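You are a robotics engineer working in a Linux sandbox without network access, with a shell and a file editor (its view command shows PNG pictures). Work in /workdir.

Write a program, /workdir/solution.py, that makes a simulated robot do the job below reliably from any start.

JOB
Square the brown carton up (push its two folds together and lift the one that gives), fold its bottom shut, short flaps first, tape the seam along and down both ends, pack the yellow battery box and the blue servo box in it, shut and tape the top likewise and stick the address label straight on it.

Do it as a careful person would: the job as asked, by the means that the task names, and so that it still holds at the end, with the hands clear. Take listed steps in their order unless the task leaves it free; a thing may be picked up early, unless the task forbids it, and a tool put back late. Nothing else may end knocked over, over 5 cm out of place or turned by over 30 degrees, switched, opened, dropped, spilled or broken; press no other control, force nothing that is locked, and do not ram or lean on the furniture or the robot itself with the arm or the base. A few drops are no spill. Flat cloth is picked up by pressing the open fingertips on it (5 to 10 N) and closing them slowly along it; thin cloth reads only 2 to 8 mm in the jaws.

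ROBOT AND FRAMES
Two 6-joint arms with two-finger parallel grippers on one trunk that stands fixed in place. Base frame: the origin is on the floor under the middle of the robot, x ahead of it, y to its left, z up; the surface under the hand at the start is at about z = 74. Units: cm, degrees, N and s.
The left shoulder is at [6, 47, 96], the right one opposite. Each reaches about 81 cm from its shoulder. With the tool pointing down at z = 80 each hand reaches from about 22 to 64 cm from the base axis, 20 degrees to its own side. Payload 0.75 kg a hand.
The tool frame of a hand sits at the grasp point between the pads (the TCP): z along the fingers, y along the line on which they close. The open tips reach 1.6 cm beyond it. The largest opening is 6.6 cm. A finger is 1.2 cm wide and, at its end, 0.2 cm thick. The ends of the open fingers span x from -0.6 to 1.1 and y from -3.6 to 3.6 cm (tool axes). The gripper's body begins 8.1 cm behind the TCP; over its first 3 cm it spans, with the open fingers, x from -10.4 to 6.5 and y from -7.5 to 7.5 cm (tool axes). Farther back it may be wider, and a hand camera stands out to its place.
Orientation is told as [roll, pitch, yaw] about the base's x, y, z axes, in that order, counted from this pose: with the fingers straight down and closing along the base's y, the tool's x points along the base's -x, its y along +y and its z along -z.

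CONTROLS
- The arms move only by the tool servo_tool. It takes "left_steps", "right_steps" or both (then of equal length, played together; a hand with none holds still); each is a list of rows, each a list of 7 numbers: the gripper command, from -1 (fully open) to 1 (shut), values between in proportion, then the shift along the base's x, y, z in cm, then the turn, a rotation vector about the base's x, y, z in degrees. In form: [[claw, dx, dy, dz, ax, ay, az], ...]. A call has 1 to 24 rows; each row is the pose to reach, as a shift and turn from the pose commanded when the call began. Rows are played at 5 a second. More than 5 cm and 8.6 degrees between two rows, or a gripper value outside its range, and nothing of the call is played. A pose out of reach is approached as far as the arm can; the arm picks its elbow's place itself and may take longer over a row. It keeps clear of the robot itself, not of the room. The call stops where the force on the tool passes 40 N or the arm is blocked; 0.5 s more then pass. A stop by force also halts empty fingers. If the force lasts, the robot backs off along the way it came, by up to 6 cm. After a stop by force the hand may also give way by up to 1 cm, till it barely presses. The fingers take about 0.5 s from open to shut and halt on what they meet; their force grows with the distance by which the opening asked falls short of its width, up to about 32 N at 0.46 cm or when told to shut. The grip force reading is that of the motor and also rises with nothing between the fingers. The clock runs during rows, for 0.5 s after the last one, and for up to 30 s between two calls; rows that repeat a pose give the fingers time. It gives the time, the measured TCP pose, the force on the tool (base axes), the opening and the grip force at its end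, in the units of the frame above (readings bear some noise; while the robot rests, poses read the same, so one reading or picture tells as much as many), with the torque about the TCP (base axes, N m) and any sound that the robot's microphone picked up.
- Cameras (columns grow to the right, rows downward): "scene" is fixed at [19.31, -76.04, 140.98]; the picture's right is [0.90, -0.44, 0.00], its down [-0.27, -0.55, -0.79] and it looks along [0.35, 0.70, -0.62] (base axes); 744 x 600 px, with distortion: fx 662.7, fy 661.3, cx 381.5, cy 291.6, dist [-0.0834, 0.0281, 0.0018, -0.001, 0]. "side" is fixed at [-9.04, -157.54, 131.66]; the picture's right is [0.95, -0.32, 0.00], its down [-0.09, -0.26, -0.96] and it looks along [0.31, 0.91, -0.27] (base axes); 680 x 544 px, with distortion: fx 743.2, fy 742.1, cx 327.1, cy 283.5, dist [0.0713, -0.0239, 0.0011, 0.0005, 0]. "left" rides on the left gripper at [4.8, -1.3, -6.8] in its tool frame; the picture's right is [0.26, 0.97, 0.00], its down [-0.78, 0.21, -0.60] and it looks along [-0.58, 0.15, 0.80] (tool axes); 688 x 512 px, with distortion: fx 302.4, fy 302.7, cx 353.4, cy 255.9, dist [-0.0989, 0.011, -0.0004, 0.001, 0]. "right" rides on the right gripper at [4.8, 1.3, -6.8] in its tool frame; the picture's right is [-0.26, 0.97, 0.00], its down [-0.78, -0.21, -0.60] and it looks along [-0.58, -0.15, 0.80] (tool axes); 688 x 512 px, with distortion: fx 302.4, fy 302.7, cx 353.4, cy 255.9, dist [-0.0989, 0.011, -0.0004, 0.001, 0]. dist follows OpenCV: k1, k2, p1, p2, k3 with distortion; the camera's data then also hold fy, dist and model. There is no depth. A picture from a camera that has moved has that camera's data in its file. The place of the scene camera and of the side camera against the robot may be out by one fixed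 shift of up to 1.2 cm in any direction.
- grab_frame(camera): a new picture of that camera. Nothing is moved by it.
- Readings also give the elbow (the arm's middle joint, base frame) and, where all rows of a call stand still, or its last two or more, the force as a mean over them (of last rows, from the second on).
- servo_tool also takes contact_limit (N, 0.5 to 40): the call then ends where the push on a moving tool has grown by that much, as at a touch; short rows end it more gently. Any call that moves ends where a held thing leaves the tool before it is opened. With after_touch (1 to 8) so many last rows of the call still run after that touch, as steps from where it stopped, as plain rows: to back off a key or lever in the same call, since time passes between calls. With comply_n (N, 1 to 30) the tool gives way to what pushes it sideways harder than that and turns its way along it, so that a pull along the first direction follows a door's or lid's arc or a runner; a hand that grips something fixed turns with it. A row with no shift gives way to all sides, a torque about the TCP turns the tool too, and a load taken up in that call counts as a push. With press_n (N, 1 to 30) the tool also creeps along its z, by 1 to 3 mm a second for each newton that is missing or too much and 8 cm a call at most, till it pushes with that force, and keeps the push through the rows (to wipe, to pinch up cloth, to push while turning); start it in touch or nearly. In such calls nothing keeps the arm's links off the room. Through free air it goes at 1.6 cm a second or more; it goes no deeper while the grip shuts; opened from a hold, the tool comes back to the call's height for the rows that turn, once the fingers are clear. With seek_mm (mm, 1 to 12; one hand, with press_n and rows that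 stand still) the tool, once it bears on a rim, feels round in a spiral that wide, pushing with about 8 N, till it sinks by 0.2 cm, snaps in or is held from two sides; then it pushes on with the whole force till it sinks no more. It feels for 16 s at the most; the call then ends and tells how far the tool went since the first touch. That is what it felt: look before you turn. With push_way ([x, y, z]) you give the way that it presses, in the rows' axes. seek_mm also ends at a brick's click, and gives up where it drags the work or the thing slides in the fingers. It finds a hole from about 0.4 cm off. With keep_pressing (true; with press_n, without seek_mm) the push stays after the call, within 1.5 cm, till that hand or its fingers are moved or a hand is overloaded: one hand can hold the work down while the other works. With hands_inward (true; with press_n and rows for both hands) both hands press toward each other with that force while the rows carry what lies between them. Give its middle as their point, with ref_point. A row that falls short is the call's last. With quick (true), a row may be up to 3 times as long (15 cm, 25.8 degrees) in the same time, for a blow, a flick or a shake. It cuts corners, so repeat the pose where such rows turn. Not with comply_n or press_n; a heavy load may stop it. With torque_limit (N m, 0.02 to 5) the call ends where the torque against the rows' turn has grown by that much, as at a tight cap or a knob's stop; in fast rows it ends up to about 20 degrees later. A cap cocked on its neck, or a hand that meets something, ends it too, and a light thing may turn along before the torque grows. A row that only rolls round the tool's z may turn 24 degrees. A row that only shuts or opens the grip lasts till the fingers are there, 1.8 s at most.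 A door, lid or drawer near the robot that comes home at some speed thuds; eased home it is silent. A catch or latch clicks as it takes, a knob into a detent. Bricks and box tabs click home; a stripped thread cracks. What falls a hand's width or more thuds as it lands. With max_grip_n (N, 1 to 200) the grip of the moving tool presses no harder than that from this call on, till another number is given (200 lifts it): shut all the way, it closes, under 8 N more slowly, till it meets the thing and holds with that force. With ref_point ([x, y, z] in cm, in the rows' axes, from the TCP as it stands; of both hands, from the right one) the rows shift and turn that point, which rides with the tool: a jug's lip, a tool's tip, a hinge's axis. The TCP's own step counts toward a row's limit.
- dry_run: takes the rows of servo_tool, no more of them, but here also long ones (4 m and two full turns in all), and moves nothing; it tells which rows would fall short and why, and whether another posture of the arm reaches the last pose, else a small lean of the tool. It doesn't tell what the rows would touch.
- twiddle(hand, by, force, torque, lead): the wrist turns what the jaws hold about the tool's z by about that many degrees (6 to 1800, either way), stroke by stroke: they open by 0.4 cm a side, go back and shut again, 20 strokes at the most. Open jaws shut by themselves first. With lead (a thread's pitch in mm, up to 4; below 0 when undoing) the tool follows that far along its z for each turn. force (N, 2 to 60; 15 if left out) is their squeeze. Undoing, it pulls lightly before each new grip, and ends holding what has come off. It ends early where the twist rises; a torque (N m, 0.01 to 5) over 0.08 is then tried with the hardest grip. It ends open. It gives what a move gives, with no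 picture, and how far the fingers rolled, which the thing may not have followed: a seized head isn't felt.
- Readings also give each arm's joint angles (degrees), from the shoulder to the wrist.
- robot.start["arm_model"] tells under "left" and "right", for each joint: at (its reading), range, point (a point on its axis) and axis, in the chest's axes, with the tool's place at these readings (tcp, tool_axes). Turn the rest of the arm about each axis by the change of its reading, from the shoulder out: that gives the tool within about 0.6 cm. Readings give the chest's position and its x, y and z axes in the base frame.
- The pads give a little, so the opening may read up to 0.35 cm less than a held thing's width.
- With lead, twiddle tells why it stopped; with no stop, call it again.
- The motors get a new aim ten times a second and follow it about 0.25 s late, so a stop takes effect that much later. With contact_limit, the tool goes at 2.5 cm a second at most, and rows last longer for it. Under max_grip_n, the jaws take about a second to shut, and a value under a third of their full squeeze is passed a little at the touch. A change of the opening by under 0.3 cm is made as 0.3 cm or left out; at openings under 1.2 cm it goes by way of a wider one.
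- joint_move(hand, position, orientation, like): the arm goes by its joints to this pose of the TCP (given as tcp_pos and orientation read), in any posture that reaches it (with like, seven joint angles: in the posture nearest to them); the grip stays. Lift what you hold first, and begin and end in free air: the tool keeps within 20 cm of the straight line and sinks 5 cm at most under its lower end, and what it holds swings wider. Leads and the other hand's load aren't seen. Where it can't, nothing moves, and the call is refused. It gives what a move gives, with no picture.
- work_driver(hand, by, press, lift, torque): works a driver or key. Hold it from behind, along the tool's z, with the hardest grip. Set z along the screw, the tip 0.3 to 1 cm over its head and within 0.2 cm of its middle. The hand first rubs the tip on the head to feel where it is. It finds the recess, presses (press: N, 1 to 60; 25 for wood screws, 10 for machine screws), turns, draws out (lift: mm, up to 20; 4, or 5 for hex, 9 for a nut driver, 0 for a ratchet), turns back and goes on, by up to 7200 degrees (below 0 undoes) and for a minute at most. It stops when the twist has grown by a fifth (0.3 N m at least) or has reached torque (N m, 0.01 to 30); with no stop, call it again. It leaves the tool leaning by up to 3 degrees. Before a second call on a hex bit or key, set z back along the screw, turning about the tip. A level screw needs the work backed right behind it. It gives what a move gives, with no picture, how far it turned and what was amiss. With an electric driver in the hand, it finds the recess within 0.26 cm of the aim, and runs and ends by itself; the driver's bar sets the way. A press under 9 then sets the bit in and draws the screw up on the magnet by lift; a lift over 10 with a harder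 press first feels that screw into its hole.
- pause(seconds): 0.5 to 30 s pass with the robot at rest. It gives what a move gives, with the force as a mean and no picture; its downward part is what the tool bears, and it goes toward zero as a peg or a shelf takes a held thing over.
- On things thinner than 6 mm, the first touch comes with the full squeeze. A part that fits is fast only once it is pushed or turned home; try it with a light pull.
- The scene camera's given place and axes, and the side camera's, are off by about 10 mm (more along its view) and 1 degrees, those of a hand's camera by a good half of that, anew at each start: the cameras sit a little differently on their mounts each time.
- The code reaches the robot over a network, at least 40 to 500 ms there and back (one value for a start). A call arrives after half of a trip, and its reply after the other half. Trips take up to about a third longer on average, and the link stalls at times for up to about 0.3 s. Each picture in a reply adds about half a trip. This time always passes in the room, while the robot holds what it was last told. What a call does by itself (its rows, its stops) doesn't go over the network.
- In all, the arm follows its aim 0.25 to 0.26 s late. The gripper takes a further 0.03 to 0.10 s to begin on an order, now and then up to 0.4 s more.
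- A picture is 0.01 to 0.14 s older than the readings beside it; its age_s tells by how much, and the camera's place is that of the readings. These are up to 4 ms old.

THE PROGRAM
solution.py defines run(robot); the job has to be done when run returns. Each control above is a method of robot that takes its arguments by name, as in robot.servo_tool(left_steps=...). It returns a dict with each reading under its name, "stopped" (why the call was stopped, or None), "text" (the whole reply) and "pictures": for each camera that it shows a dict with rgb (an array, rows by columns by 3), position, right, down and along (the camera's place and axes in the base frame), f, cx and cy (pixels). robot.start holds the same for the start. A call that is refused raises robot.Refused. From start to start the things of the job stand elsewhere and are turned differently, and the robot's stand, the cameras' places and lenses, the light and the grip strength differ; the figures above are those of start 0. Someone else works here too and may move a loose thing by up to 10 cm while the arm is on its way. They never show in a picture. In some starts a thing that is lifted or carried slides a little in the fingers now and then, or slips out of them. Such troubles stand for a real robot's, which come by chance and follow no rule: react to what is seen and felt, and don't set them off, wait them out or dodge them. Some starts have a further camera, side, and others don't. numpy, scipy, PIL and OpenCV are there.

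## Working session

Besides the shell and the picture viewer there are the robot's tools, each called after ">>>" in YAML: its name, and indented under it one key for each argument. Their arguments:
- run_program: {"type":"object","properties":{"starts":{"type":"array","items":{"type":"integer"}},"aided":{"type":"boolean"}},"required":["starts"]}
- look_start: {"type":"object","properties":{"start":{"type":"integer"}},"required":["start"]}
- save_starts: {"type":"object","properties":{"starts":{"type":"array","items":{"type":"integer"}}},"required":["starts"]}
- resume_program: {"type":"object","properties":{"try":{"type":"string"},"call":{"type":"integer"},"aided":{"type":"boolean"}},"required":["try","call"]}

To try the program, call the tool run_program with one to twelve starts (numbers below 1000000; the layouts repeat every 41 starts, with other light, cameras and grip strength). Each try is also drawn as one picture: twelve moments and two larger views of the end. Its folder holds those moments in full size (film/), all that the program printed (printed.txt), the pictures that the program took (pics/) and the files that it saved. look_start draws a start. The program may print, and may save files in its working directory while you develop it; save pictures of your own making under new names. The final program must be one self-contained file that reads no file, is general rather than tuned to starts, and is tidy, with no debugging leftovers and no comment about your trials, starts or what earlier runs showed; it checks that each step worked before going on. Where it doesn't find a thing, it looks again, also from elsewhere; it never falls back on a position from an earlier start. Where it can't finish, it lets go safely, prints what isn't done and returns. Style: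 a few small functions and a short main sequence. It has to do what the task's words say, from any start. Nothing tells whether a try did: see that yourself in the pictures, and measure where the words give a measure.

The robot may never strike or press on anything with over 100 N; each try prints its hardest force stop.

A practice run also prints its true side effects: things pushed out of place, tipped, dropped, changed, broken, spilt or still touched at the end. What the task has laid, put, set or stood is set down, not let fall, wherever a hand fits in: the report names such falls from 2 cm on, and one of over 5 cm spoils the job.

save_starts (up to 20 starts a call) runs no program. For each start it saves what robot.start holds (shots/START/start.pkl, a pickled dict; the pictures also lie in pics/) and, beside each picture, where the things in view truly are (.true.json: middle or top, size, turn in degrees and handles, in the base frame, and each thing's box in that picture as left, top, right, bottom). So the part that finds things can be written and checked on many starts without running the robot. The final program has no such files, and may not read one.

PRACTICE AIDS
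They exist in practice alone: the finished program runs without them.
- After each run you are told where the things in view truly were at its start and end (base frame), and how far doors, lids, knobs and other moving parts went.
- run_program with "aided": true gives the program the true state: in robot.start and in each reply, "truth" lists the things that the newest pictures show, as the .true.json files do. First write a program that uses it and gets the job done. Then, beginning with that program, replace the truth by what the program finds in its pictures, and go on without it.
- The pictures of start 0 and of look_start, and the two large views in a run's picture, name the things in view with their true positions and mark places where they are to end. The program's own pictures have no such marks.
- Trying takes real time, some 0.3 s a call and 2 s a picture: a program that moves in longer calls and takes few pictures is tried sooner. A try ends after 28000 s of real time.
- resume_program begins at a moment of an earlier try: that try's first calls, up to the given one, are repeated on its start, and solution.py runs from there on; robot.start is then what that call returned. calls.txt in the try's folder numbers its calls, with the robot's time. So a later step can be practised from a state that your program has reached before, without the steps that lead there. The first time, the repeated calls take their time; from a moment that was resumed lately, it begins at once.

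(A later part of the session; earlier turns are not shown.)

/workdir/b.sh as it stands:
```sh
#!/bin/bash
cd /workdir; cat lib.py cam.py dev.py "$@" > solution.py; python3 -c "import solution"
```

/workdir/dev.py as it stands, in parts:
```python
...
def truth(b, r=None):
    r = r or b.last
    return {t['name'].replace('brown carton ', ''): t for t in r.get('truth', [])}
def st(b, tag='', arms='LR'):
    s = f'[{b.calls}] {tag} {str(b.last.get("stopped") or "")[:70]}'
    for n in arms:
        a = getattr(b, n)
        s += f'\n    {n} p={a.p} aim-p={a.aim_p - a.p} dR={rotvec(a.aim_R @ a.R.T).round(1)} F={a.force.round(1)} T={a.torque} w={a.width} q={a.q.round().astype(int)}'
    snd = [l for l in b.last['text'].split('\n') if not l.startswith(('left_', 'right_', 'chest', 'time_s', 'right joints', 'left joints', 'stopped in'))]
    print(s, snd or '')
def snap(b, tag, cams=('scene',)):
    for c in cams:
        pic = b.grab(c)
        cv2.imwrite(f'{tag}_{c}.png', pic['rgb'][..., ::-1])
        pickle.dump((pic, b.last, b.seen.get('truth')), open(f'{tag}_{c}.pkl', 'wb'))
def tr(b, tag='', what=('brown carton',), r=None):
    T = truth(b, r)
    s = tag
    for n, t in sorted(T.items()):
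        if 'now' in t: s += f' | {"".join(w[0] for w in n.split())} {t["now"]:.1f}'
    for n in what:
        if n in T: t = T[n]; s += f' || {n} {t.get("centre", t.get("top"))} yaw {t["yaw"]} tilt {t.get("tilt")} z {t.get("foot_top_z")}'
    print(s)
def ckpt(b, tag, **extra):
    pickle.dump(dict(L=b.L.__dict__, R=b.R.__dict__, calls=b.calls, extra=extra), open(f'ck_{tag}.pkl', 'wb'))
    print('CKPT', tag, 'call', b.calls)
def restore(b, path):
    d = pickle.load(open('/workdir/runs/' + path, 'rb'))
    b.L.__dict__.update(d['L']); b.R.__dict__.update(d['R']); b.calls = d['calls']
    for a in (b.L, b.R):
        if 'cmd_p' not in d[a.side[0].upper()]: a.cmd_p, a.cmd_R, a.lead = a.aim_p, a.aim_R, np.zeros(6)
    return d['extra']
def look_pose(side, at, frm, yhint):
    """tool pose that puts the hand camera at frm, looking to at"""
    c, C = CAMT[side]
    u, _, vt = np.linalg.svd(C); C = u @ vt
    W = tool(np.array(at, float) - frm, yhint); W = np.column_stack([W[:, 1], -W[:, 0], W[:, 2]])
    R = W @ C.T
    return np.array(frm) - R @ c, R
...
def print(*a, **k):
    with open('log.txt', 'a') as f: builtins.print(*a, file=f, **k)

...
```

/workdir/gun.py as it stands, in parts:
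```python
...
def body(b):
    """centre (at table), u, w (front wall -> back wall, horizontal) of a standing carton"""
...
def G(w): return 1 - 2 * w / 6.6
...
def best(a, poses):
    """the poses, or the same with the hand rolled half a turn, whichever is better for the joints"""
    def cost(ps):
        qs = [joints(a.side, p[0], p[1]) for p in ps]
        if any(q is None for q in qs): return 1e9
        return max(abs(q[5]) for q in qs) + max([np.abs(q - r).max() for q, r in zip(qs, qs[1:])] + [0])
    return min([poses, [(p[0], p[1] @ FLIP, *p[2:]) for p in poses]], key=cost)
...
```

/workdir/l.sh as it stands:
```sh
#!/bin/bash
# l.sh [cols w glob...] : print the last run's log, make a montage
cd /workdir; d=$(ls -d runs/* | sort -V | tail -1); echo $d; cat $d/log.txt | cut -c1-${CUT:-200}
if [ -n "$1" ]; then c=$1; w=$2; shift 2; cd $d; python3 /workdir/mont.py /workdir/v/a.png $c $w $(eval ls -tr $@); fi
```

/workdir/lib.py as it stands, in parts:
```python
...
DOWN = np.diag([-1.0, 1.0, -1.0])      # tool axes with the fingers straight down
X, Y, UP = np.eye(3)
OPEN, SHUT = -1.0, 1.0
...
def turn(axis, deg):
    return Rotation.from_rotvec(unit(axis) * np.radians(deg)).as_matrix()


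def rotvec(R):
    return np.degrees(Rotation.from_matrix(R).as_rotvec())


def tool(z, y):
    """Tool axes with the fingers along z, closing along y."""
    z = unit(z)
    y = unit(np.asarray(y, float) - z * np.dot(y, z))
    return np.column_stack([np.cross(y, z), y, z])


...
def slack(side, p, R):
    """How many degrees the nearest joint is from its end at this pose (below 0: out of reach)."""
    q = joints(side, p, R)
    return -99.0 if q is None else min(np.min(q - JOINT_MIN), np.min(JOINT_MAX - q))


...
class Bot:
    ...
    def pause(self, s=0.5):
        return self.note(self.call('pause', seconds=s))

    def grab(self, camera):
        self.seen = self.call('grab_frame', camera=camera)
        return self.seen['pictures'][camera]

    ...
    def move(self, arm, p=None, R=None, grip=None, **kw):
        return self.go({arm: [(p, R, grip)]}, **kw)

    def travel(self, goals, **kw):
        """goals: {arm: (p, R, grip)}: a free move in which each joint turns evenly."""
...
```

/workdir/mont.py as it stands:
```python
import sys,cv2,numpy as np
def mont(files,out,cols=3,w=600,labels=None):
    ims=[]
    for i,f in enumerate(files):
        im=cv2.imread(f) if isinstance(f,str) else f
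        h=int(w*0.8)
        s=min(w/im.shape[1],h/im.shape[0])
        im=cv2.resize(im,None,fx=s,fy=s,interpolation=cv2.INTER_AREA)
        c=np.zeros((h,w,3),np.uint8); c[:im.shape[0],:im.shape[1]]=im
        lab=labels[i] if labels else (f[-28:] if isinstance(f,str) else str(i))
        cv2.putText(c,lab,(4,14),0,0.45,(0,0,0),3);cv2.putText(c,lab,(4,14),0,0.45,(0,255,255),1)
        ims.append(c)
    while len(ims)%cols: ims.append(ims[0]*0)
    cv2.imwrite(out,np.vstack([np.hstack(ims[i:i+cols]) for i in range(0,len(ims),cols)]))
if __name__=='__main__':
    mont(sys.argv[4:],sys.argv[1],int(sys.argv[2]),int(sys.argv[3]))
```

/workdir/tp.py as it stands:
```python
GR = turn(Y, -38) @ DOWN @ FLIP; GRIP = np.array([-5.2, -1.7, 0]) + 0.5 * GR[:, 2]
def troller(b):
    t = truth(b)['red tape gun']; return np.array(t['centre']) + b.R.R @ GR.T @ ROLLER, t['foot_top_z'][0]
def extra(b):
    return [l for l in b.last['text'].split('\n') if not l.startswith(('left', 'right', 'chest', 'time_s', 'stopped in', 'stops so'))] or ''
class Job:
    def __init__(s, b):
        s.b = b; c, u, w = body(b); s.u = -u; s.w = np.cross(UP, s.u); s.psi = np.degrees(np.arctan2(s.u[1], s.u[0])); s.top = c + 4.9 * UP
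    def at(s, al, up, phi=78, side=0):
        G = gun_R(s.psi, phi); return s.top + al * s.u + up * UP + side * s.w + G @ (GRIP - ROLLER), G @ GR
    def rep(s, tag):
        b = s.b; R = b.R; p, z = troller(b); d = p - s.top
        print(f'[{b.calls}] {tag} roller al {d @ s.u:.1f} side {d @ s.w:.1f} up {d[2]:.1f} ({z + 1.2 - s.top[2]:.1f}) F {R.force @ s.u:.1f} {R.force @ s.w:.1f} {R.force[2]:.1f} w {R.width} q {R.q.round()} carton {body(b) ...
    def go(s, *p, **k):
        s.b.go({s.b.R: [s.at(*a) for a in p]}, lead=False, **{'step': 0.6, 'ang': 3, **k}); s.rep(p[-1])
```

View /workdir/v/a.png

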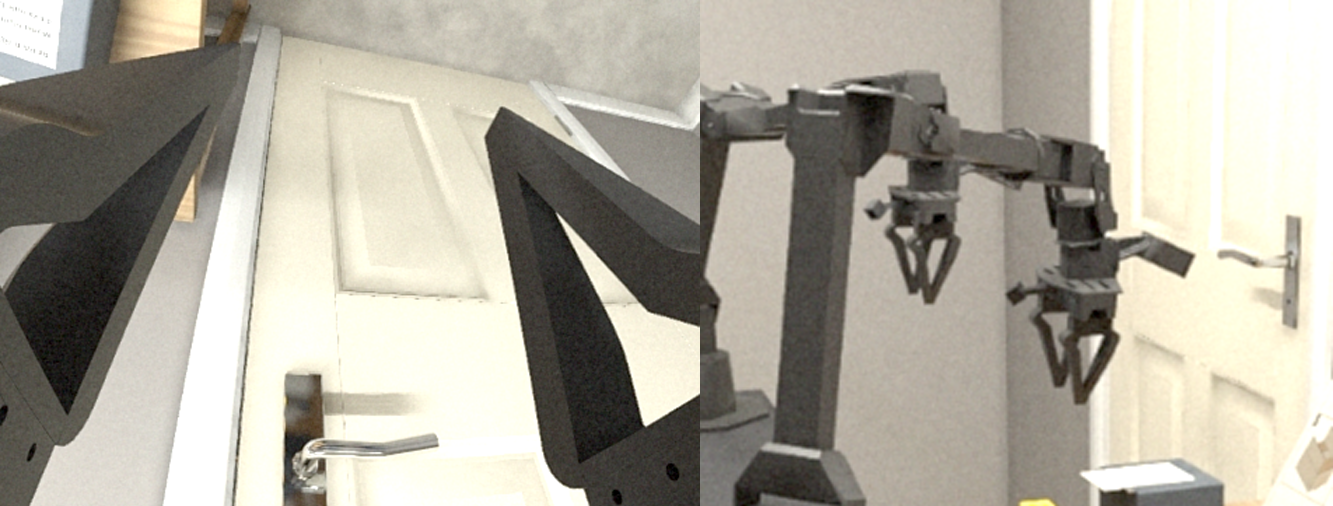

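```bash
cd /workdir; cat > e.py <<'E'
def clamp(m, w, sg, e, roll, half):
    z = -sg * w; x = turn(w, roll) @ UP; R = np.column_stack([x, np.cross(z, x), z])
    R = turn(R[:, 1], -e * np.sign(x[2])) @ R
    return m + sg * w * half - R @ [0, 0, 1.6], R
def run(robot):
    b = Bot(robot); L, R = b.L, b.R
    restore(b, '060_start13/ck_a.pkl'); b.grab('side'); b.pause()
    c, u, w = body(b); u = -u; w = -w
    off = {a: [np.zeros(3), np.eye(3)] for a in (L, R)}
    def both(z, e, roll, half):
        m = np.array([c[0], c[1], z]); return {L: clamp(m, w, 1, e, roll, half), R: clamp(m, w, -1, e, roll, half)}
    def go(*pts, fix=False, **k):
        ps = [both(*p) for p in pts]; b.go({a: [(p[a][0] + off[a][0], off[a][1] @ p[a][1]) for p in ps] for a in (L, R)}, **k)
        err = {a: (a.p + 1.6 * a.R[:, 2] - ps[-1][a][0] - 1.6 * ps[-1][a][1][:, 2], rotvec(a.R @ ps[-1][a][1].T)) for a in (L, R)}
        if fix:
            for a in (L, R):
                d = -err[a][0]; off[a][0] = off[a][0] + 0.8 * (d - w * (d @ w)); off[a][1] = ps[-1][a][1] @ a.R.T @ off[a][1]
        T = truth(b); t = T['brown carton']
        print(b.calls, np.round(pts[-1], 1), *[np.round(v, 1) for a in (L, R) for v in err[a]], 'F', round(L.force @ w), round(R.force @ w), t['centre'], T['back wall']['centre'], t['yaw'], t['tilt'])
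    b.go({a: [(a.aim_p + UP * max(0, 100 - a.aim_p[2]),)] for a in (L, R)})
    b.travel({a: (*p, OPEN) for a, p in both(99, 8, 15, 11).items()})
    go((85.6, 8, 15, 10), free=True); half = 8.0
    while half > 6.3:
        go((85.6, 8, 15, half), step=0.6)
        if (L.force - R.force) @ w / 2 > 13: break
        half -= 0.3
    go((88, 8, 15, half), step=1, fix=True); go((95, 0, 15, half), step=1.5, fix=True); snap(b, 'b', ['side'])
    for r in (-30, -75, -120, -165): go((95, 0, r + 22, half), (95, 0, r, half), fix=True)
    go((84, 10, -165, half), step=1.5, fix=True); snap(b, 'e', ['side'])
    go((80.3, 10, -165, half), step=0.7); snap(b, 'f', ['side']); go((79.8, 20, -165, half + 0.3), step=0.7)
    off = {a: [np.zeros(3), np.eye(3)] for a in (L, R)}
    go((80.5, 25, -165, 10), step=0.7); go((98, 25, -165, 13), free=True); tr(b, 'end'); ckpt(b, 'a')
E
./b.sh gun.py tp.py e.py
```

```text
(no output)
```

>>> resume_program:
  try: "060_start13"
  call: 313
  aided: true

```text
start 13: the program ran to its end; ended at 670 s after 22 calls; force stops 0; side effects: none; picture: runs/072_start13/film.png
truly, at the start (base frame, cm): brown carton middle [37.1, 2.3, 74.2], turned -90.0 degrees; yellow battery box middle [39.3, 23.6, 75.7], turned -106.0 degrees; brown carton inside top [33.2, 2.3, 81.3], turned -90.0 degrees; blue servo box middle [30.3, 22.1, 75.4], turned 24.0 degrees; address label middle [51.9, 19.0, 81.5], turned -102.0 degrees; brown carton back bottom flap middle [29.0, -11.7, 75.1], turned to 0.0 degrees (shut 90.0, open 0.0); brown carton back wall middle [37.1, -11.7, 75.1], turned to 178.0 degrees (shut 90.0, open 0.0); brown carton right bottom flap middle [29.4, -14.7, 74.4], turned to -0.0 degrees (shut 90.0, open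 0.0); brown carton front bottom flap middle [29.0, 2.3, 74.2], turned to 0.0 degrees (shut 90.0, open 0.0); brown carton left bottom flap middle [29.4, 5.3, 74.8], turned to 0.0 degrees (shut 90.0, open 0.0); brown carton right wall middle [37.2, -14.8, 74.4], turned to 2.0 degrees (shut 90.0, open 0.0); brown carton left wall middle [37.1, 5.3, 74.8], turned to 2.0 degrees (shut 90.0, open 0.0); brown carton back top flap middle [45.3, -11.7, 75.1], turned to 0.0 degrees (shut 90.0, open 0.0); brown carton right top flap middle [44.9, -14.7, 74.4], turned to -0.0 degrees (shut 90.0, open 0.0); brown carton front top flap middle [45.3, 2.3, 74.2], turned to 0.0 degrees (shut 90.0, open 0.0); brown carton left top flap middle [44.9, 5.3, 74.8], turned to 0.0 degrees (shut 90.0, open 0.0)
truly, at the end (base frame, cm): brown carton middle [37.2, -3.9, 78.7], turned -13.0 degrees; yellow battery box middle [39.3, 23.6, 75.7], turned -106.0 degrees; blue servo box middle [30.3, 22.1, 75.4], turned 24.0 degrees; address label middle [51.9, 19.0, 81.5], turned -102.0 degrees; brown carton front top flap middle [37.2, -3.9, 86.9], turned to 0.2 degrees (shut 90.0, open 0.0); brown carton back top flap middle [34.7, -18.2, 86.9], turned to -1.7 degrees (shut 90.0, open 0.0); brown carton right top flap middle [45.9, -13.2, 86.5], turned to 1.1 degrees (shut 90.0, open 0.0); brown carton left top flap middle [26.5, -8.9, 86.4], turned to 8.1 degrees (shut 90.0, open 0.0); brown carton back wall middle [34.8, -18.1, 78.7], turned to 92.8 degrees (shut 90.0, open 0.0); brown carton right wall middle [45.9, -13.2, 78.7], turned to 87.2 degrees (shut 90.0, open 0.0); brown carton front bottom flap middle [36.5, -7.4, 74.2], turned to 90.1 degrees (shut 90.0, open 0.0); brown carton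 left wall middle [26.0, -8.8, 78.7], turned to 87.2 degrees (shut 90.0, open 0.0); brown carton back bottom flap middle [35.5, -14.6, 74.2], turned to 90.5 degrees (shut 90.0, open 0.0); brown carton right bottom flap middle [42.4, -12.6, 74.9], turned to 94.8 degrees (shut 90.0, open 0.0); brown carton left bottom flap middle [29.6, -9.4, 74.7], turned to 91.5 degrees (shut 90.0, open 0.0); label feeder middle [54.4, 18.5, 77.7], turned -102.0 degrees
truly, parts that move: brown carton back bottom flap turns from 90 (shut) to 0 (open) degrees: 0 at the start, 0 to 90.5 on the way, 90.5 at the end; brown carton back wall turns from 90 (shut) to 0 (open) degrees: 178 at the start, 92.6 to 178 on the way, 92.8 at the end; brown carton right bottom flap turns from 90 (shut) to 0 (open) degrees: -0 at the start, -0 to 97.3 on the way, 94.8 at the end; brown carton front bottom flap turns from 90 (shut) to 0 (open) degrees: 0 at the start, 0 to 90.1 on the way, 90.1 at the end; brown carton left bottom flap turns from 90 (shut) to 0 (open) degrees: 0 at the start, 0 to 94.1 on the way, 91.5 at the end; brown carton right wall turns from 90 (shut) to 0 (open) degrees: 2 at the start, 2 to 87.4 on the way, 87.2 at the end; brown carton left wall turns from 90 (shut) to 0 (open) degrees: 2 at the start, 2 to 87.4 on the way, 87.2 at the end; brown carton back top flap turns from 90 (shut) to 0 (open) degrees: 0 at the start, -1.7 to 0 on the way, -1.7 at the end
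```

```bash
cd /workdir; CUT=220 ./l.sh
```

```text
runs/072_start13
319 [85.6  8.  15.  10. ] [-0.4  0.2  0. ] [-0.1  0.4 -0.3] [-0.  -0.1  0.3] [ 0.4  0.1 -0.1] F 4 -2 [39.0, -3.9, 85.6] [35.2, -17.8, 85.6] 167.0 90
320 [85.6  8.  15.   8. ] [ 0.3  0.2 -0.2] [ 0.2 -0.4  0.3] [ 0.3 -0.4 -0.2] [ 0.  -0.2 -0.8] F 10 -9 [39.1, -4.4, 85.6] [35.3, -18.2, 85.6] 167.0 90
321 [85.6  8.  15.   7.7] [ 0.7  0.5 -0.2] [ 0.2 -0.4  0.7] [ 0.6 -0.6 -0.2] [ 0.1 -0.1 -1.4] F 14 -14 [39.4, -4.4, 85.6] [35.6, -18.2, 85.6] 167.0 90
322 [88.   8.  15.   7.7] [ 0.6  0.5 -1.5] [1.3 1.  1. ] [ 0.4 -0.4 -0.2] [-0.4  0.2 -1.5] F 2 -4 [39.4, -4.2, 86.6] [35.4, -17.9, 87.9] 166.0 85
323 [95.   0.  15.   7.7] [ 1.   0.6 -0.2] [-0.1  0.2  0.5] [ 0.2 -0.5 -0. ] [ 0.2 -0.1 -0.5] F 7 -10 [39.7, -4.3, 94.8] [35.2, -17.9, 95.0] 164.0 89
325 [ 95.    0.  -30.    7.7] [0.4 1.  0. ] [-0.1  0.8 -0.2] [-0.5 -0.3  0. ] [0.2 0.8 1.4] F 11 -12 [37.3, -3.9, 96.1] [34.7, -18.0, 94.9] 168.0 93
326 [ 95.    0.  -75.    7.7] [0.4 1.1 0.5] [-0.1 -1.  -0.4] [-0.4 -0.2 -0.2] [-0.6  0.2  1.2] F 13 -13 [35.4, -3.6, 96.2] [35.1, -17.9, 94.7] 52.0 93
327 [  95.     0.  -120.     7.7] [ 0.   0.9 -0.3] [ 1.5 -0.2 -0.4] [ 0.1 -0.3  0. ] [ 0.   0.2 -0.2] F 7 -9 [34.0, -3.6, 93.7] [35.8, -17.8, 95.3] -2.0 82
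328 [  95.     0.  -165.     7.7] [ 1.1  1.4 -0.1] [0.3 0.7 1.5] [-0.7  0.  -0.1] [-0.4  0.4  1.6] F 13 -11 [35.4, -3.6, 91.8] [35.0, -17.5, 95.4] -4.0 76
329 [  84.    10.  -165.     7.7] [0.6 1.9 0.8] [-0.5 -1.1  0.4] [ 0.2 -0.4 -0. ] [-0.8 -0.8 -0.6] F 15 -14 [35.0, -3.4, 82.0] [36.0, -17.5, 84.4] 2.0 80
331 [  80.3   10.  -165.     7.7] [0.4 1.7 0.9] [-1.  -0.9 -0.4] [-0.3 -0.4 -0. ] [ 0.1  0.5 -0.1] F 15 -14 [34.8, -3.4, 78.7] [35.5, -17.6, 80.8] 0.0 81
333 [  79.8   20.  -165.     8. ] [-2.   0.4  0.1] [-0.8 -0.2 -3.2] [ 0.  -0.3  0.1] [ 0.5  0.1 -0.7] F 2 -2 [37.1, -3.9, 78.7] [35.3, -18.2, 79.6] -10.0 86
334 [  80.5   25.  -165.    10. ] [ 0.1  0.2 -0.7] [ 1.8  0.1 -1. ] [-0.  -0.1 -0.1] [-1.1  0.6  0.7] F 0 2 [37.2, -3.9, 78.7] [34.8, -18.1, 78.7] -13.0 90
335 [  98   25 -165   13] [ 0.5 -0.1 -0.5] [ 1.4  0.5 -0.9] [0.2 0.1 0.1] [-0.8  0.3  0.9] F -1 1 [37.2, -3.9, 78.7] [34.8, -18.1, 78.7] -13.0 90
end | bbf 90.5 | btf -1.7 | bw 92.8 | fbf 90.1 | ftf 0.2 | lbf 91.5 | ltf 8.1 | lw 87.2 | rbf 94.8 | rtf 1.1 | rw 87.2 || brown carton [37.2, -3.9, 78.7] yaw -13.0 tilt 90 z [74.2, 83.3]
CKPT a call 335
```

```bash
cd /workdir; cp e.py e_flip.py
cat > e.py <<'E'
def show(b, n):
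    t = truth(b).get(n); return t and (t['centre'], t['yaw'], t['tilt'], t['foot_top_z'])
def run(robot):
    b = Bot(robot); L, R = b.L, b.R
    restore(b, '072_start13/ck_a.pkl'); b.grab('side'); b.grab('scene'); b.pause()
    c, u, w = body(b); print(c, u, w); T = truth(b)
    for n in ('yellow battery box', 'blue servo box', 'address label', 'label feeder'): print(T.get(n))
    b.travel({R: (np.array([32., -42, 104]), DOWN, OPEN)})
    lab = np.array(T['address label']['centre'])
    for k, frm in enumerate(([-16, 4, 14], [-12, 12, 3])):
        p, Rm = look_pose('left', lab, lab + frm, np.cross(UP, -np.array(frm)))
        p, Rm = best(L, [(p, Rm)])[0] if 0 else (p, Rm)
        if slack('left', p, Rm) > 0 and k == 0: b.travel({L: (p, Rm, OPEN)}); snap(b, f'l{k}', ['left'])
    for n, half, h, uu, shift in (('yellow battery box', 1.75, 3.5, -2.5, 2.2), ('blue servo box', 2.4, 2.8, 2.6, 0.5)):
        t = T[n]; m = np.array(t['centre']); a = turn(UP, t['yaw']) @ X
        if a @ ([6, 47, 0] - m) < 0: a = -a
        Rm = tool(-UP, np.cross(-UP, a)); p = m - shift * a; p[2] = 74 + h - 1.9 + 1.6
        b.travel({L: (p + 12 * UP, Rm, OPEN)}); b.move(L, p + 4 * UP, free=True); snap(b, n[0] + '0', ['left'])
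        b.move(L, p, step=1); b.go({L: [(None, None, SHUT)] * 5}, max_grip_n=15); st(b, 'grip', 'L'); print(show(b, n))
        b.move(L, p + 21 * UP); print(show(b, n))
        R0 = tool(-UP, np.cross(-UP, w)); Rl = turn(np.cross(UP, w), 20) @ R0
        tip = c + uu * u - 2.4 * w; tip[2] = 75.05 + h - 1.9
        at = lambda dz: tip + dz * UP - 1.6 * Rl[:, 2]
        b.move(L, at(21), Rl, free=True); snap(b, n[0] + '1', ['left'])
        for dz in (12, 6, 3, 1.5, 0.5, -0.3):
            b.move(L, at(dz), step=1); print(dz, L.p - at(dz), L.force.round(), show(b, n), body(b)[0])
        snap(b, n[0] + '2', ['left', 'side'])
        b.go({L: [(None, None, G(2 * half + 0.7))] * 3}); b.move(L, at(20), free=True); snap(b, n[0] + '3', ['left']); b.pause()
        c2 = body(b)[0]; m = np.array(truth(b)[n]['centre']); print('placed', (m - c2) @ u, (m - c2) @ w, show(b, n))
    tr(b, 'end'); ckpt(b, 'a')
E
./b.sh gun.py tp.py e.py
```

```text
(no output)
```

>>> resume_program:
  try: "072_start13"
  call: 335
  aided: true

```text
start 13: the program crashed; ended at 721 s after 24 calls; force stops 0; side effects: parcel pack is still touched; parcel left top is still touched; parcel back top is still touched; picture: runs/073_start13/film.png
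truly, at the start (base frame, cm): brown carton middle [37.1, 2.3, 74.2], turned -90.0 degrees; yellow battery box middle [39.3, 23.6, 75.7], turned -106.0 degrees; brown carton inside top [33.2, 2.3, 81.3], turned -90.0 degrees; blue servo box middle [30.3, 22.1, 75.4], turned 24.0 degrees; address label middle [51.9, 19.0, 81.5], turned -102.0 degrees; brown carton back bottom flap middle [29.0, -11.7, 75.1], turned to 0.0 degrees (shut 90.0, open 0.0); brown carton back wall middle [37.1, -11.7, 75.1], turned to 178.0 degrees (shut 90.0, open 0.0); brown carton right bottom flap middle [29.4, -14.7, 74.4], turned to -0.0 degrees (shut 90.0, open 0.0); brown carton front bottom flap middle [29.0, 2.3, 74.2], turned to 0.0 degrees (shut 90.0, open 0.0); brown carton left bottom flap middle [29.4, 5.3, 74.8], turned to 0.0 degrees (shut 90.0, open 0.0); brown carton right wall middle [37.2, -14.8, 74.4], turned to 2.0 degrees (shut 90.0, open 0.0); brown carton left wall middle [37.1, 5.3, 74.8], turned to 2.0 degrees (shut 90.0, open 0.0); brown carton back top flap middle [45.3, -11.7, 75.1], turned to 0.0 degrees (shut 90.0, open 0.0); brown carton right top flap middle [44.9, -14.7, 74.4], turned to -0.0 degrees (shut 90.0, open 0.0); brown carton front top flap middle [45.3, 2.3, 74.2], turned to 0.0 degrees (shut 90.0, open 0.0); brown carton left top flap middle [44.9, 5.3, 74.8], turned to 0.0 degrees (shut 90.0, open 0.0)
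truly, at the end (base frame, cm): brown carton middle [32.5, -2.0, 78.7], turned -9.0 degrees; yellow battery box middle [33.8, -10.8, 76.4], turned -102.0 degrees; brown carton inside top [31.4, -9.1, 74.8], turned -9.0 degrees; blue servo box middle [30.3, 22.1, 75.4], turned 24.0 degrees; address label middle [51.9, 19.0, 81.5], turned -102.0 degrees; brown carton back bottom flap middle [31.5, -12.7, 74.2], turned to 90.1 degrees (shut 90.0, open 0.0); brown carton back wall middle [31.0, -16.3, 78.7], turned to 92.8 degrees (shut 90.0, open 0.0); brown carton right bottom flap middle [38.3, -10.3, 74.5], turned to 89.8 degrees (shut 90.0, open 0.0); brown carton front bottom flap middle [32.0, -5.5, 74.2], turned to 90.1 degrees (shut 90.0, open 0.0); brown carton right wall middle [41.8, -10.7, 78.7], turned to 87.2 degrees (shut 90.0, open 0.0); brown carton back top flap middle [30.9, -16.3, 86.9], turned to -0.6 degrees (shut 90.0, open 0.0); brown carton left bottom flap middle [25.2, -8.0, 74.6], turned to 91.3 degrees (shut 90.0, open 0.0); brown carton left top flap middle [25.2, -7.9, 83.5], turned to 80.9 degrees (shut 90.0, open 0.0); brown carton right top flap middle [41.9, -10.7, 86.5], turned to -1.1 degrees (shut 90.0, open 0.0); brown carton left wall middle [21.7, -7.6, 78.7], turned to 87.2 degrees (shut 90.0, open 0.0); brown carton front top flap middle [32.5, -2.0, 86.9], turned to -0.3 degrees (shut 90.0, open 0.0)
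truly, parts that move: brown carton back bottom flap turns from 90 (shut) to 0 (open) degrees: 0 at the start, 0 to 90.5 on the way, 90.1 at the end; brown carton back wall turns from 90 (shut) to 0 (open) degrees: 178 at the start, 92.6 to 178 on the way, 92.8 at the end; brown carton right bottom flap turns from 90 (shut) to 0 (open) degrees: -0 at the start, -0 to 97.3 on the way, 89.8 at the end; brown carton front bottom flap turns from 90 (shut) to 0 (open) degrees: 0 at the start, 0 to 90.1 on the way, 90.1 at the end; brown carton left bottom flap turns from 90 (shut) to 0 (open) degrees: 0 at the start, 0 to 94.1 on the way, 91.3 at the end; brown carton right wall turns from 90 (shut) to 0 (open) degrees: 2 at the start, 2 to 87.4 on the way, 87.2 at the end; brown carton left wall turns from 90 (shut) to 0 (open) degrees: 2 at the start, 2 to 87.4 on the way, 87.2 at the end; brown carton back top flap turns from 90 (shut) to 0 (open) degrees: 0 at the start, -2.3 to 0 on the way, -0.6 at the end
Traceback (most recent call last):
  File "solution.py", line 397, in run
    b.go({L: [(None, None, G(2 * half + 0.7))] * 3}); b.move(L, at(20), free=True); snap(b, n[0] + '3', ['left']); b.pause()
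                                                      ~~~~~~^^^^^^^^^^^^^^^^^^^^^^
  File "solution.py", line 187, in move
    return self.go({arm: [(p, R, grip)]}, **kw)
           ~~~~~~~^^^^^^^^^^^^^^^^^^^^^^^^^^^^^
  File "solution.py", line 184, in go
    return self.play(paths, **kw)
           ~~~~~~~~~^^^^^^^^^^^^^
  File "solution.py", line 152, in play
    r = self.note(self.call('servo_tool', **rows, **kw))
                  ~~~~~~~~~^^^^^^^^^^^^^^^^^^^^^^^^^^^^
  File "solution.py", line 131, in call
    return getattr(self.robot, name)(**kw)
           ~~~~~~~~~~~~~~~~~~~~~~~~~^^^^^^
Refused: row 1 steps farther than a row can; nothing moved
```

```bash
cd /workdir; CUT=300 ./l.sh 4 440 '[lyb]?_*.png'
```

```text
runs/073_start13
[ 35.95 -11.    78.7 ] [ 0.98 -0.22  0.  ] [ 0.22  0.98 -0.  ]
{'name': 'yellow battery box', 'centre': [39.3, 23.6, 75.7], 'size': [11.0, 3.5, 3.5], 'yaw': -106.0, 'tilt': 0, 'foot_top_z': [74.0, 77.5]}
{'name': 'blue servo box', 'centre': [30.3, 22.1, 75.4], 'size': [7.0, 4.8, 2.8], 'yaw': 24.0, 'tilt': 0, 'foot_top_z': [74.0, 76.8]}
{'name': 'address label', 'centre': [51.9, 19.0, 81.5], 'size': [7.6, 11.4, 0.0], 'yaw': -102.0, 'tilt': 0, 'foot_top_z': [81.4, 81.6]}
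{'name': 'label feeder', 'centre': [54.4, 18.5, 77.7], 'size': [12.0, 11.8, 7.5], 'yaw': -102.0, 'tilt': 0, 'foot_top_z': [74.0, 81.5]}
[346] grip 
    L p=[38.59 21.54 76.9 ] aim-p=[ 0.1  -0.05  0.3 ] dR=[-0.2  0.3  0. ] F=[ 0.4 -0.2  2.2] T=[-0.16 -0.14  0.05] w=3.56 q=[ 38  31 105  -1  44 -68] 
([39.4, 23.6, 75.8], -106.0, 0, [74.0, 77.5])
([39.9, 23.5, 96.6], -104.0, 1, [94.8, 98.4])
REACH left 11 14 [33.91 -7.45 99.02] [-0.06 -0.29 -0.96] None
STOP 348 out of reach ['left hand out of reach, approached as far as the arm can: row 12 (row 12: the arm is stretched; short by 1.1 cm and 1.0 degrees)']
REACH left 0 11 [34.46 -7.02 97.78] [-0.05 -0.27 -0.96] None
STOP 350 out of reach ['left hand out of reach, approached as far as the arm can: row 3 (row 3: the arm is stretched; short by 1.0 cm and 0.0 degrees)']
12 [1.25 4.84 6.25] [-1.  0. -1.] ([34.9, -5.8, 95.1], -100.0, 18, [91.7, 98.5]) [ 35.95 -11.    78.7 ]
REACH left 0 14 [34.27 -7.78 95.53] [-0.05 -0.26 -0.96] [ 59.39  58.5   15.64  10.27  94.09 -41.36]
STOP 351 out of reach ['left hand out of reach, approached as far as the arm can: row 14 (row 14: joint 2 at its end (1 is at the shoulder); short by 1.0 cm and 0.0 degrees)']
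6 [-0.22  0.77  1.04] [ 1.  1. -1.] ([33.5, -10.2, 85.7], -100.0, 29, [81.4, 90.0]) [35.6 -9.7 78.7]
REACH left 0 5 [ 32.93 -11.65  84.38] [-0.05 -0.27 -0.96] None
STOP 352 out of reach ['left hand out of reach, approached as far as the arm can: row 5 (row 5: joint 2 at its end (1 is at the shoulder); short by 0.9 cm and 0.0 degrees)']
3 [ 0.2  -0.33  6.31] [-12.  22.   7.] ([33.4, -10.1, 84.7], -100.0, 30, [80.3, 89.0]) [35.6 -9.7 78.7]
STOP 353 out of reach ['left hand out of reach, approached as far as the arm can: row 7 (row 7: joint 2 at its end (1 is at the shoulder); short by 1.0 cm and 0.0 degrees)']
1.5 [ 0.11 -0.32 -0.55] [  8. -13.  23.] ([33.8, -10.6, 76.9], -104.0, 7, [74.6, 79.3]) [31.75 -9.15 78.7 ]
0.5 [ 0.16 -0.11  0.44] [ 11. -17.  19.] ([33.8, -10.5, 76.9], -103.0, 7, [74.6, 79.3]) [31.75 -9.15 78.7 ]
-0.3 [ 0.12 -0.33  1.14] [ 5. -6. 34.] ([33.7, -10.7, 76.9], -103.0, 7, [74.6, 79.2]) [31.75 -9.15 78.7 ]
REACH left 4 9 [ 33.11 -12.27  89.13] [-0.03 -0.33 -0.94] None
```

View /workdir/v/a.png

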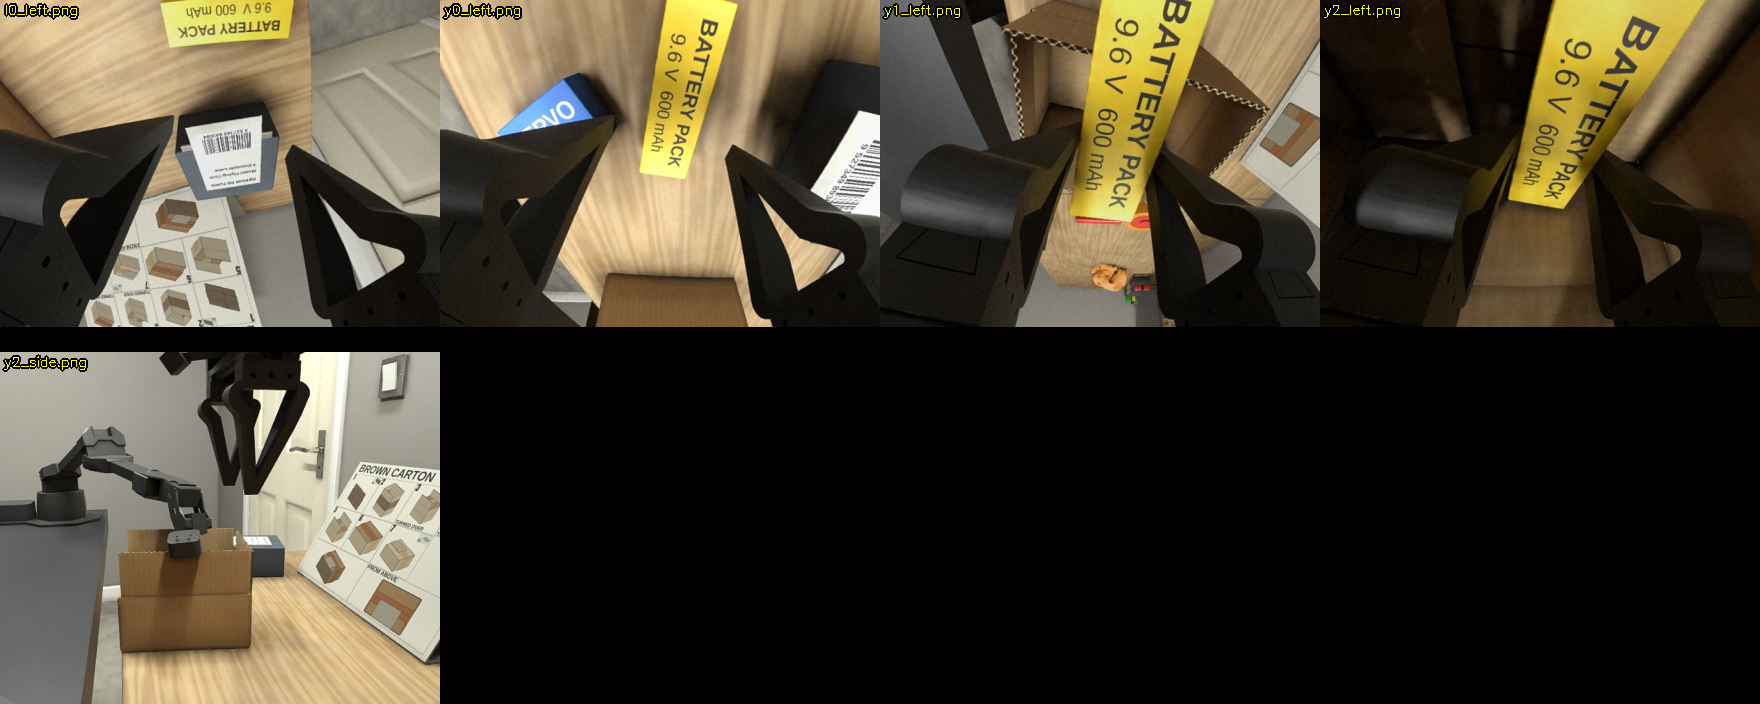

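```bash
cd /workdir
for r in 029 030 031 035 036 037 038; do echo "=== $r"; d=$(ls -d runs/${r}_*|head -1); awk '/^def down\(b/{f=1} /^def frame\(b\)/{g++} g>=2' $d/solution.py | sed -n '/^def run/,$p' | cut -c1-260; done
```

```text
=== 029
=== 030
=== 031
=== 035
def run(robot):
    b = Bot(robot); L, R = b.L, b.R
    x = restore(b, '029_start13/ck_a.pkl'); c, u = x['c'], x['u']; h = np.cross(UP, u)
    def P(a, d, z): return c + a * u + d * h + z * UP
    def tp(a, T=TIP): t = a.p + a.R @ T - c; return np.array([t @ u, t @ h, t[2]])
    e = np.radians(47); RR = tool(h * np.cos(e) - UP * np.sin(e), -UP)
    b.move(R, R.p + 3 * UP, free=True)
    b.move(R, P(14, -13.5, 2) - RR @ TIP, RR, SHUT, free=True); b.press(R, 3); z0 = tp(R)[2]; print(tp(R))
    b.move(R, P(14, -13.5, z0 + 1) - RR @ TIP, RR, free=True)
    b.grab('right')
    for d, z in ((-13, .15), (-11.1, .15), (-10.9, 1.5), (-10, 3), (-9, 4.2), (-9.5, 1.2)):
        b.move(R, P(14, d, z0 + z) - RR @ TIP, RR, step=0.4); print(d, z, tp(R), R.force, truth(b)['back bottom flap']['now'])
    if truth(b)['back bottom flap']['now'] > -3: return
    b.press(R, 12, keep=True); sf(b, 'pin'); print(tp(R))
    snap(b, 'a', ['right', 'side'])
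    b.move(L, L.p + 8 * UP - 3 * X + 3 * Y, free=True); sf(b)
    p = R.p; d = np.array([-1, -8, 0])
    b.play({R: [(p, RR, SHUT)] * 2 + [(p + k / 12 * d, RR, SHUT) for k in range(1, 13)] + [(p + d, RR, SHUT)] * 3}, press_n=13, push_way=[0, 0, -1], keep_pressing=True)
    c, u, h = frame(b); sf(b, 'slid'); print(tp(R))
    e = np.radians(45); tipL = np.array([0, 3.4, 1.6]); RL = tool(u * np.cos(e) - UP * np.sin(e), -UP)
    b.travel({L: (P(-12.5, -3, 7) - RL @ tipL, RL, OPEN)})
    b.move(L, P(-12.5, -3, 3) - RL @ tipL, RL, free=True); b.press(L, 3); zl = tp(L, tipL)[2]; print(zl)
    b.move(L, P(-12.5, -3, zl + 1) - RL @ tipL, RL, free=True)
    b.move(L, P(-12.5, -3, zl + 0.1) - RL @ tipL, RL, step=0.4)
    b.move(L, P(-9, -3, zl + 0.1) - RL @ tipL, RL, step=0.4); sf(b, 'under'); print(tp(L, tipL))
    ckpt(b, 'a', c=c, u=u, zl=zl)
    for al in (10, 20, 30, 40, 50):
        t = np.radians(al)
        b.move(L, P(10 - 18.5 * np.cos(t), -3, zl + 18.5 * np.sin(t)) - RL @ tipL, RL, step=0.6); sf(b, al); print(tp(L, tipL))
    snap(b, 'b', ['left', 'side'])
    b.go({L: [(P(10 - 19 * np.cos(t), -3, zl + 19 * np.sin(t)) - RL @ tipL, RL) for t in np.radians([35, 20, 5])] + [(P(-13, -3, zl + 2) - RL @ tipL, RL)]}, step=1); sf(b, 'rel')
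    b.go({R: [(R.p + 0.8 * UP, None), (R.p - 3 * h + 2 * UP, None)]}, free=True); sf(b, 'out'); b.pause(5); sf(b, 'out'); tr(b)
    ckpt(b, 'b', c=c, u=u, zl=zl)
=== 036
def run(robot):
    b = Bot(robot); L, R = b.L, b.R
    x = restore(b, '031_start13/ck_a.pkl'); b.grab('right'); b.pause(); c, u, h = frame(b)
    def P(a, d, z): return c + a * u + d * h + z * UP
    def tp(a, T=TIP): t = a.p + a.R @ T - c; return np.array([t @ u, t @ h, t[2]])
    e = np.radians(47); RR = tool(h * np.cos(e) - UP * np.sin(e), -UP)
    b.move(R, R.p - 5.5 * h + UP + 4 * u, free=True)
    b.move(R, P(15, -14, 2) - RR @ TIP, RR, SHUT, free=True)
    b.move(R, P(15, -9, 1.0) - RR @ TIP, RR, step=0.6, free=True)
    b.press(R, 14, keep=True); sf(b, 'pin'); print(tp(R)); tr(b)
    b.move(L, L.p + 8 * UP - 3 * X + 3 * Y, free=True); sf(b); c, u, h = frame(b)
    e = np.radians(45); tipL = np.array([0, 3.4, 1.6]); RL = tool(u * np.cos(e) - UP * np.sin(e), -UP)
    b.travel({L: (P(-12, -3, 9) - RL @ tipL, RL, OPEN)})
    b.move(L, P(-12, -3, 3) - RL @ tipL, RL, free=True); b.press(L, 3); zl = tp(L, tipL)[2]; print(zl)
    b.move(L, P(-12, -3, zl + 1) - RL @ tipL, RL, free=True)
    b.move(L, P(-12, -3, zl + 0.1) - RL @ tipL, RL, step=0.4)
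    b.move(L, P(-9, -3, zl + 0.1) - RL @ tipL, RL, step=0.4); sf(b, 'under'); print(tp(L, tipL))
    ckpt(b, 'a', c=c, u=u, zl=zl)
    def at(al, r=18.7): t = np.radians(al); return P(10 - r * np.cos(t), -3, zl + r * np.sin(t)) - RL @ tipL, RL
    for top in (20, 30, 40):
        b.go({L: [at(al) for al in range(5, top + 1, 5)]}, step=0.8); sf(b, top); print(tp(L, tipL))
        b.go({L: [at(al) for al in range(top - 5, -1, -5)]}, step=1.5); sf(b, 'rel')
    b.move(L, P(-13, -3, zl + 2) - RL @ tipL, RL); sf(b)
    b.go({R: [(R.p + 0.8 * UP, None), (R.p - 4 * h + 2 * UP, None)]}, free=True); sf(b, 'out'); b.pause(5); sf(b, 'out'); tr(b)
    ckpt(b, 'b', c=c, u=u, zl=zl)
=== 037
def run(robot):
    b = Bot(robot); L, R = b.L, b.R
    x = restore(b, '036_start13/ck_b.pkl'); c, u, h = frame(b)
    def P(a, d, z): return c + a * u + d * h + z * UP
    def tp(a, T=TIP): t = a.p + a.R @ T - c; return np.array([t @ u, t @ h, t[2]])
    def pose(tip, Rm): return tip - 1.6 * Rm[:, 2], Rm
    b.go({R: [(R.aim_p + 1.2 * UP, None), (R.aim_p - 4.5 * h + 2.5 * UP, None)]}, free=True); sf(b, 'out'); print(tp(R))
    b.go({R: [(R.aim_p + 12 * UP - h, None)], L: [(L.aim_p + 10 * UP, None)]}, free=True); b.pause(3); c, u, h = frame(b); sf(b, 'out')
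    RL = tool(-UP + 0.8 * u, h); RR = tool(-UP - 0.2 * u, -h)
    print(joints('left', *pose(P(-12, 0, 1), RL)), joints('right', *pose(P(26, 0, 1), RR)))
    b.travel({L: (*pose(P(-11.5, -3, 9), RL), OPEN), R: (*pose(P(26, -3, 14), RR), OPEN)})
    b.go({L: [pose(P(-11.5, -1, 3), RL)], R: [pose(P(26, -1, 2), RR)]}, free=True)
    for a in (L, R): b.press(a, 3)
    zl, zr = tp(L)[2], tp(R)[2]; print(tp(L), tp(R))
    b.go({L: [pose(P(-11.5, -1, zl + 1), RL)], R: [pose(P(26, -1, zr + 1), RR)]}, free=True)
    b.go({L: [pose(P(-11.5, -1, zl + .1), RL)], R: [pose(P(26, -1, zr + .2), RR)]}, step=0.5)
    snap(b, 'a', ['left', 'right']); c, u, h = frame(b); sf(b)
    ckpt(b, 'a', c=c, u=u, zl=zl, zr=zr)
    def at(th, s, pre): t = np.radians(th); return {L: [pose(P(-10.2 + s, -1, zl + .1), RL)], R: [pose(P(10.4 + s - pre + 14 * np.cos(t), -1, zr - 0.6 + 14 * np.sin(t)), RR)]}
    for th, s, pre in ((4, 0, 0), (4, 0, 1.2), (8, 0, 2), (15, 0, 2.2), (25, 1, 2.2), (40, 2, 2.2), (55, 4, 2.2), (70, 5, 2.2), (85, 6, 2.2)):
        b.go(at(th, s, pre), step=0.6); sf(b, th)
    snap(b, 'b', ['side', 'scene'])
    ckpt(b, 'b', c=c, u=u, zl=zl, zr=zr)
=== 038
def run(robot):
    b = Bot(robot); L, R = b.L, b.R
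    x = restore(b, '037_start13/ck_b.pkl'); c, u, zl, zr = x['c'], x['u'], x['zl'], x['zr']; h = np.cross(UP, u); b.grab('scene')
    def P(a, d, z): return c + a * u + d * h + z * UP
    def pose(tip, Rm): return tip - 1.6 * Rm[:, 2], Rm
    RL = tool(-UP + 0.8 * u, h); RR = tool(-UP - 0.2 * u, -h)
    def at(th, s, pre): t = np.radians(th); return pose(P(10.4 + s - pre + 14 * np.cos(t), -1, zr - 0.9 + 14 * np.sin(t)), RR)
    b.go({R: [at(th, 6, 0) for th in (80, 70, 60, 50, 40, 30)]}, step=1); sf(b, 'rel'); b.pause(5); sf(b, 'rel')
    b.go({R: [at(th, 6, 2) for th in (40, 50, 60, 70, 80, 90, 100, 105)]}, step=1); sf(b, 'sq'); b.pause(20); sf(b, 'held')
    b.go({R: [at(th, 6, 0) for th in (90, 80, 70, 60, 50, 40, 30)]}, step=1); sf(b, 'rel'); b.pause(5); sf(b, 'rel')
    snap(b, 'b', ['side', 'scene'])
    ckpt(b, 'b', c=c, u=u, zl=zl, zr=zr)
```

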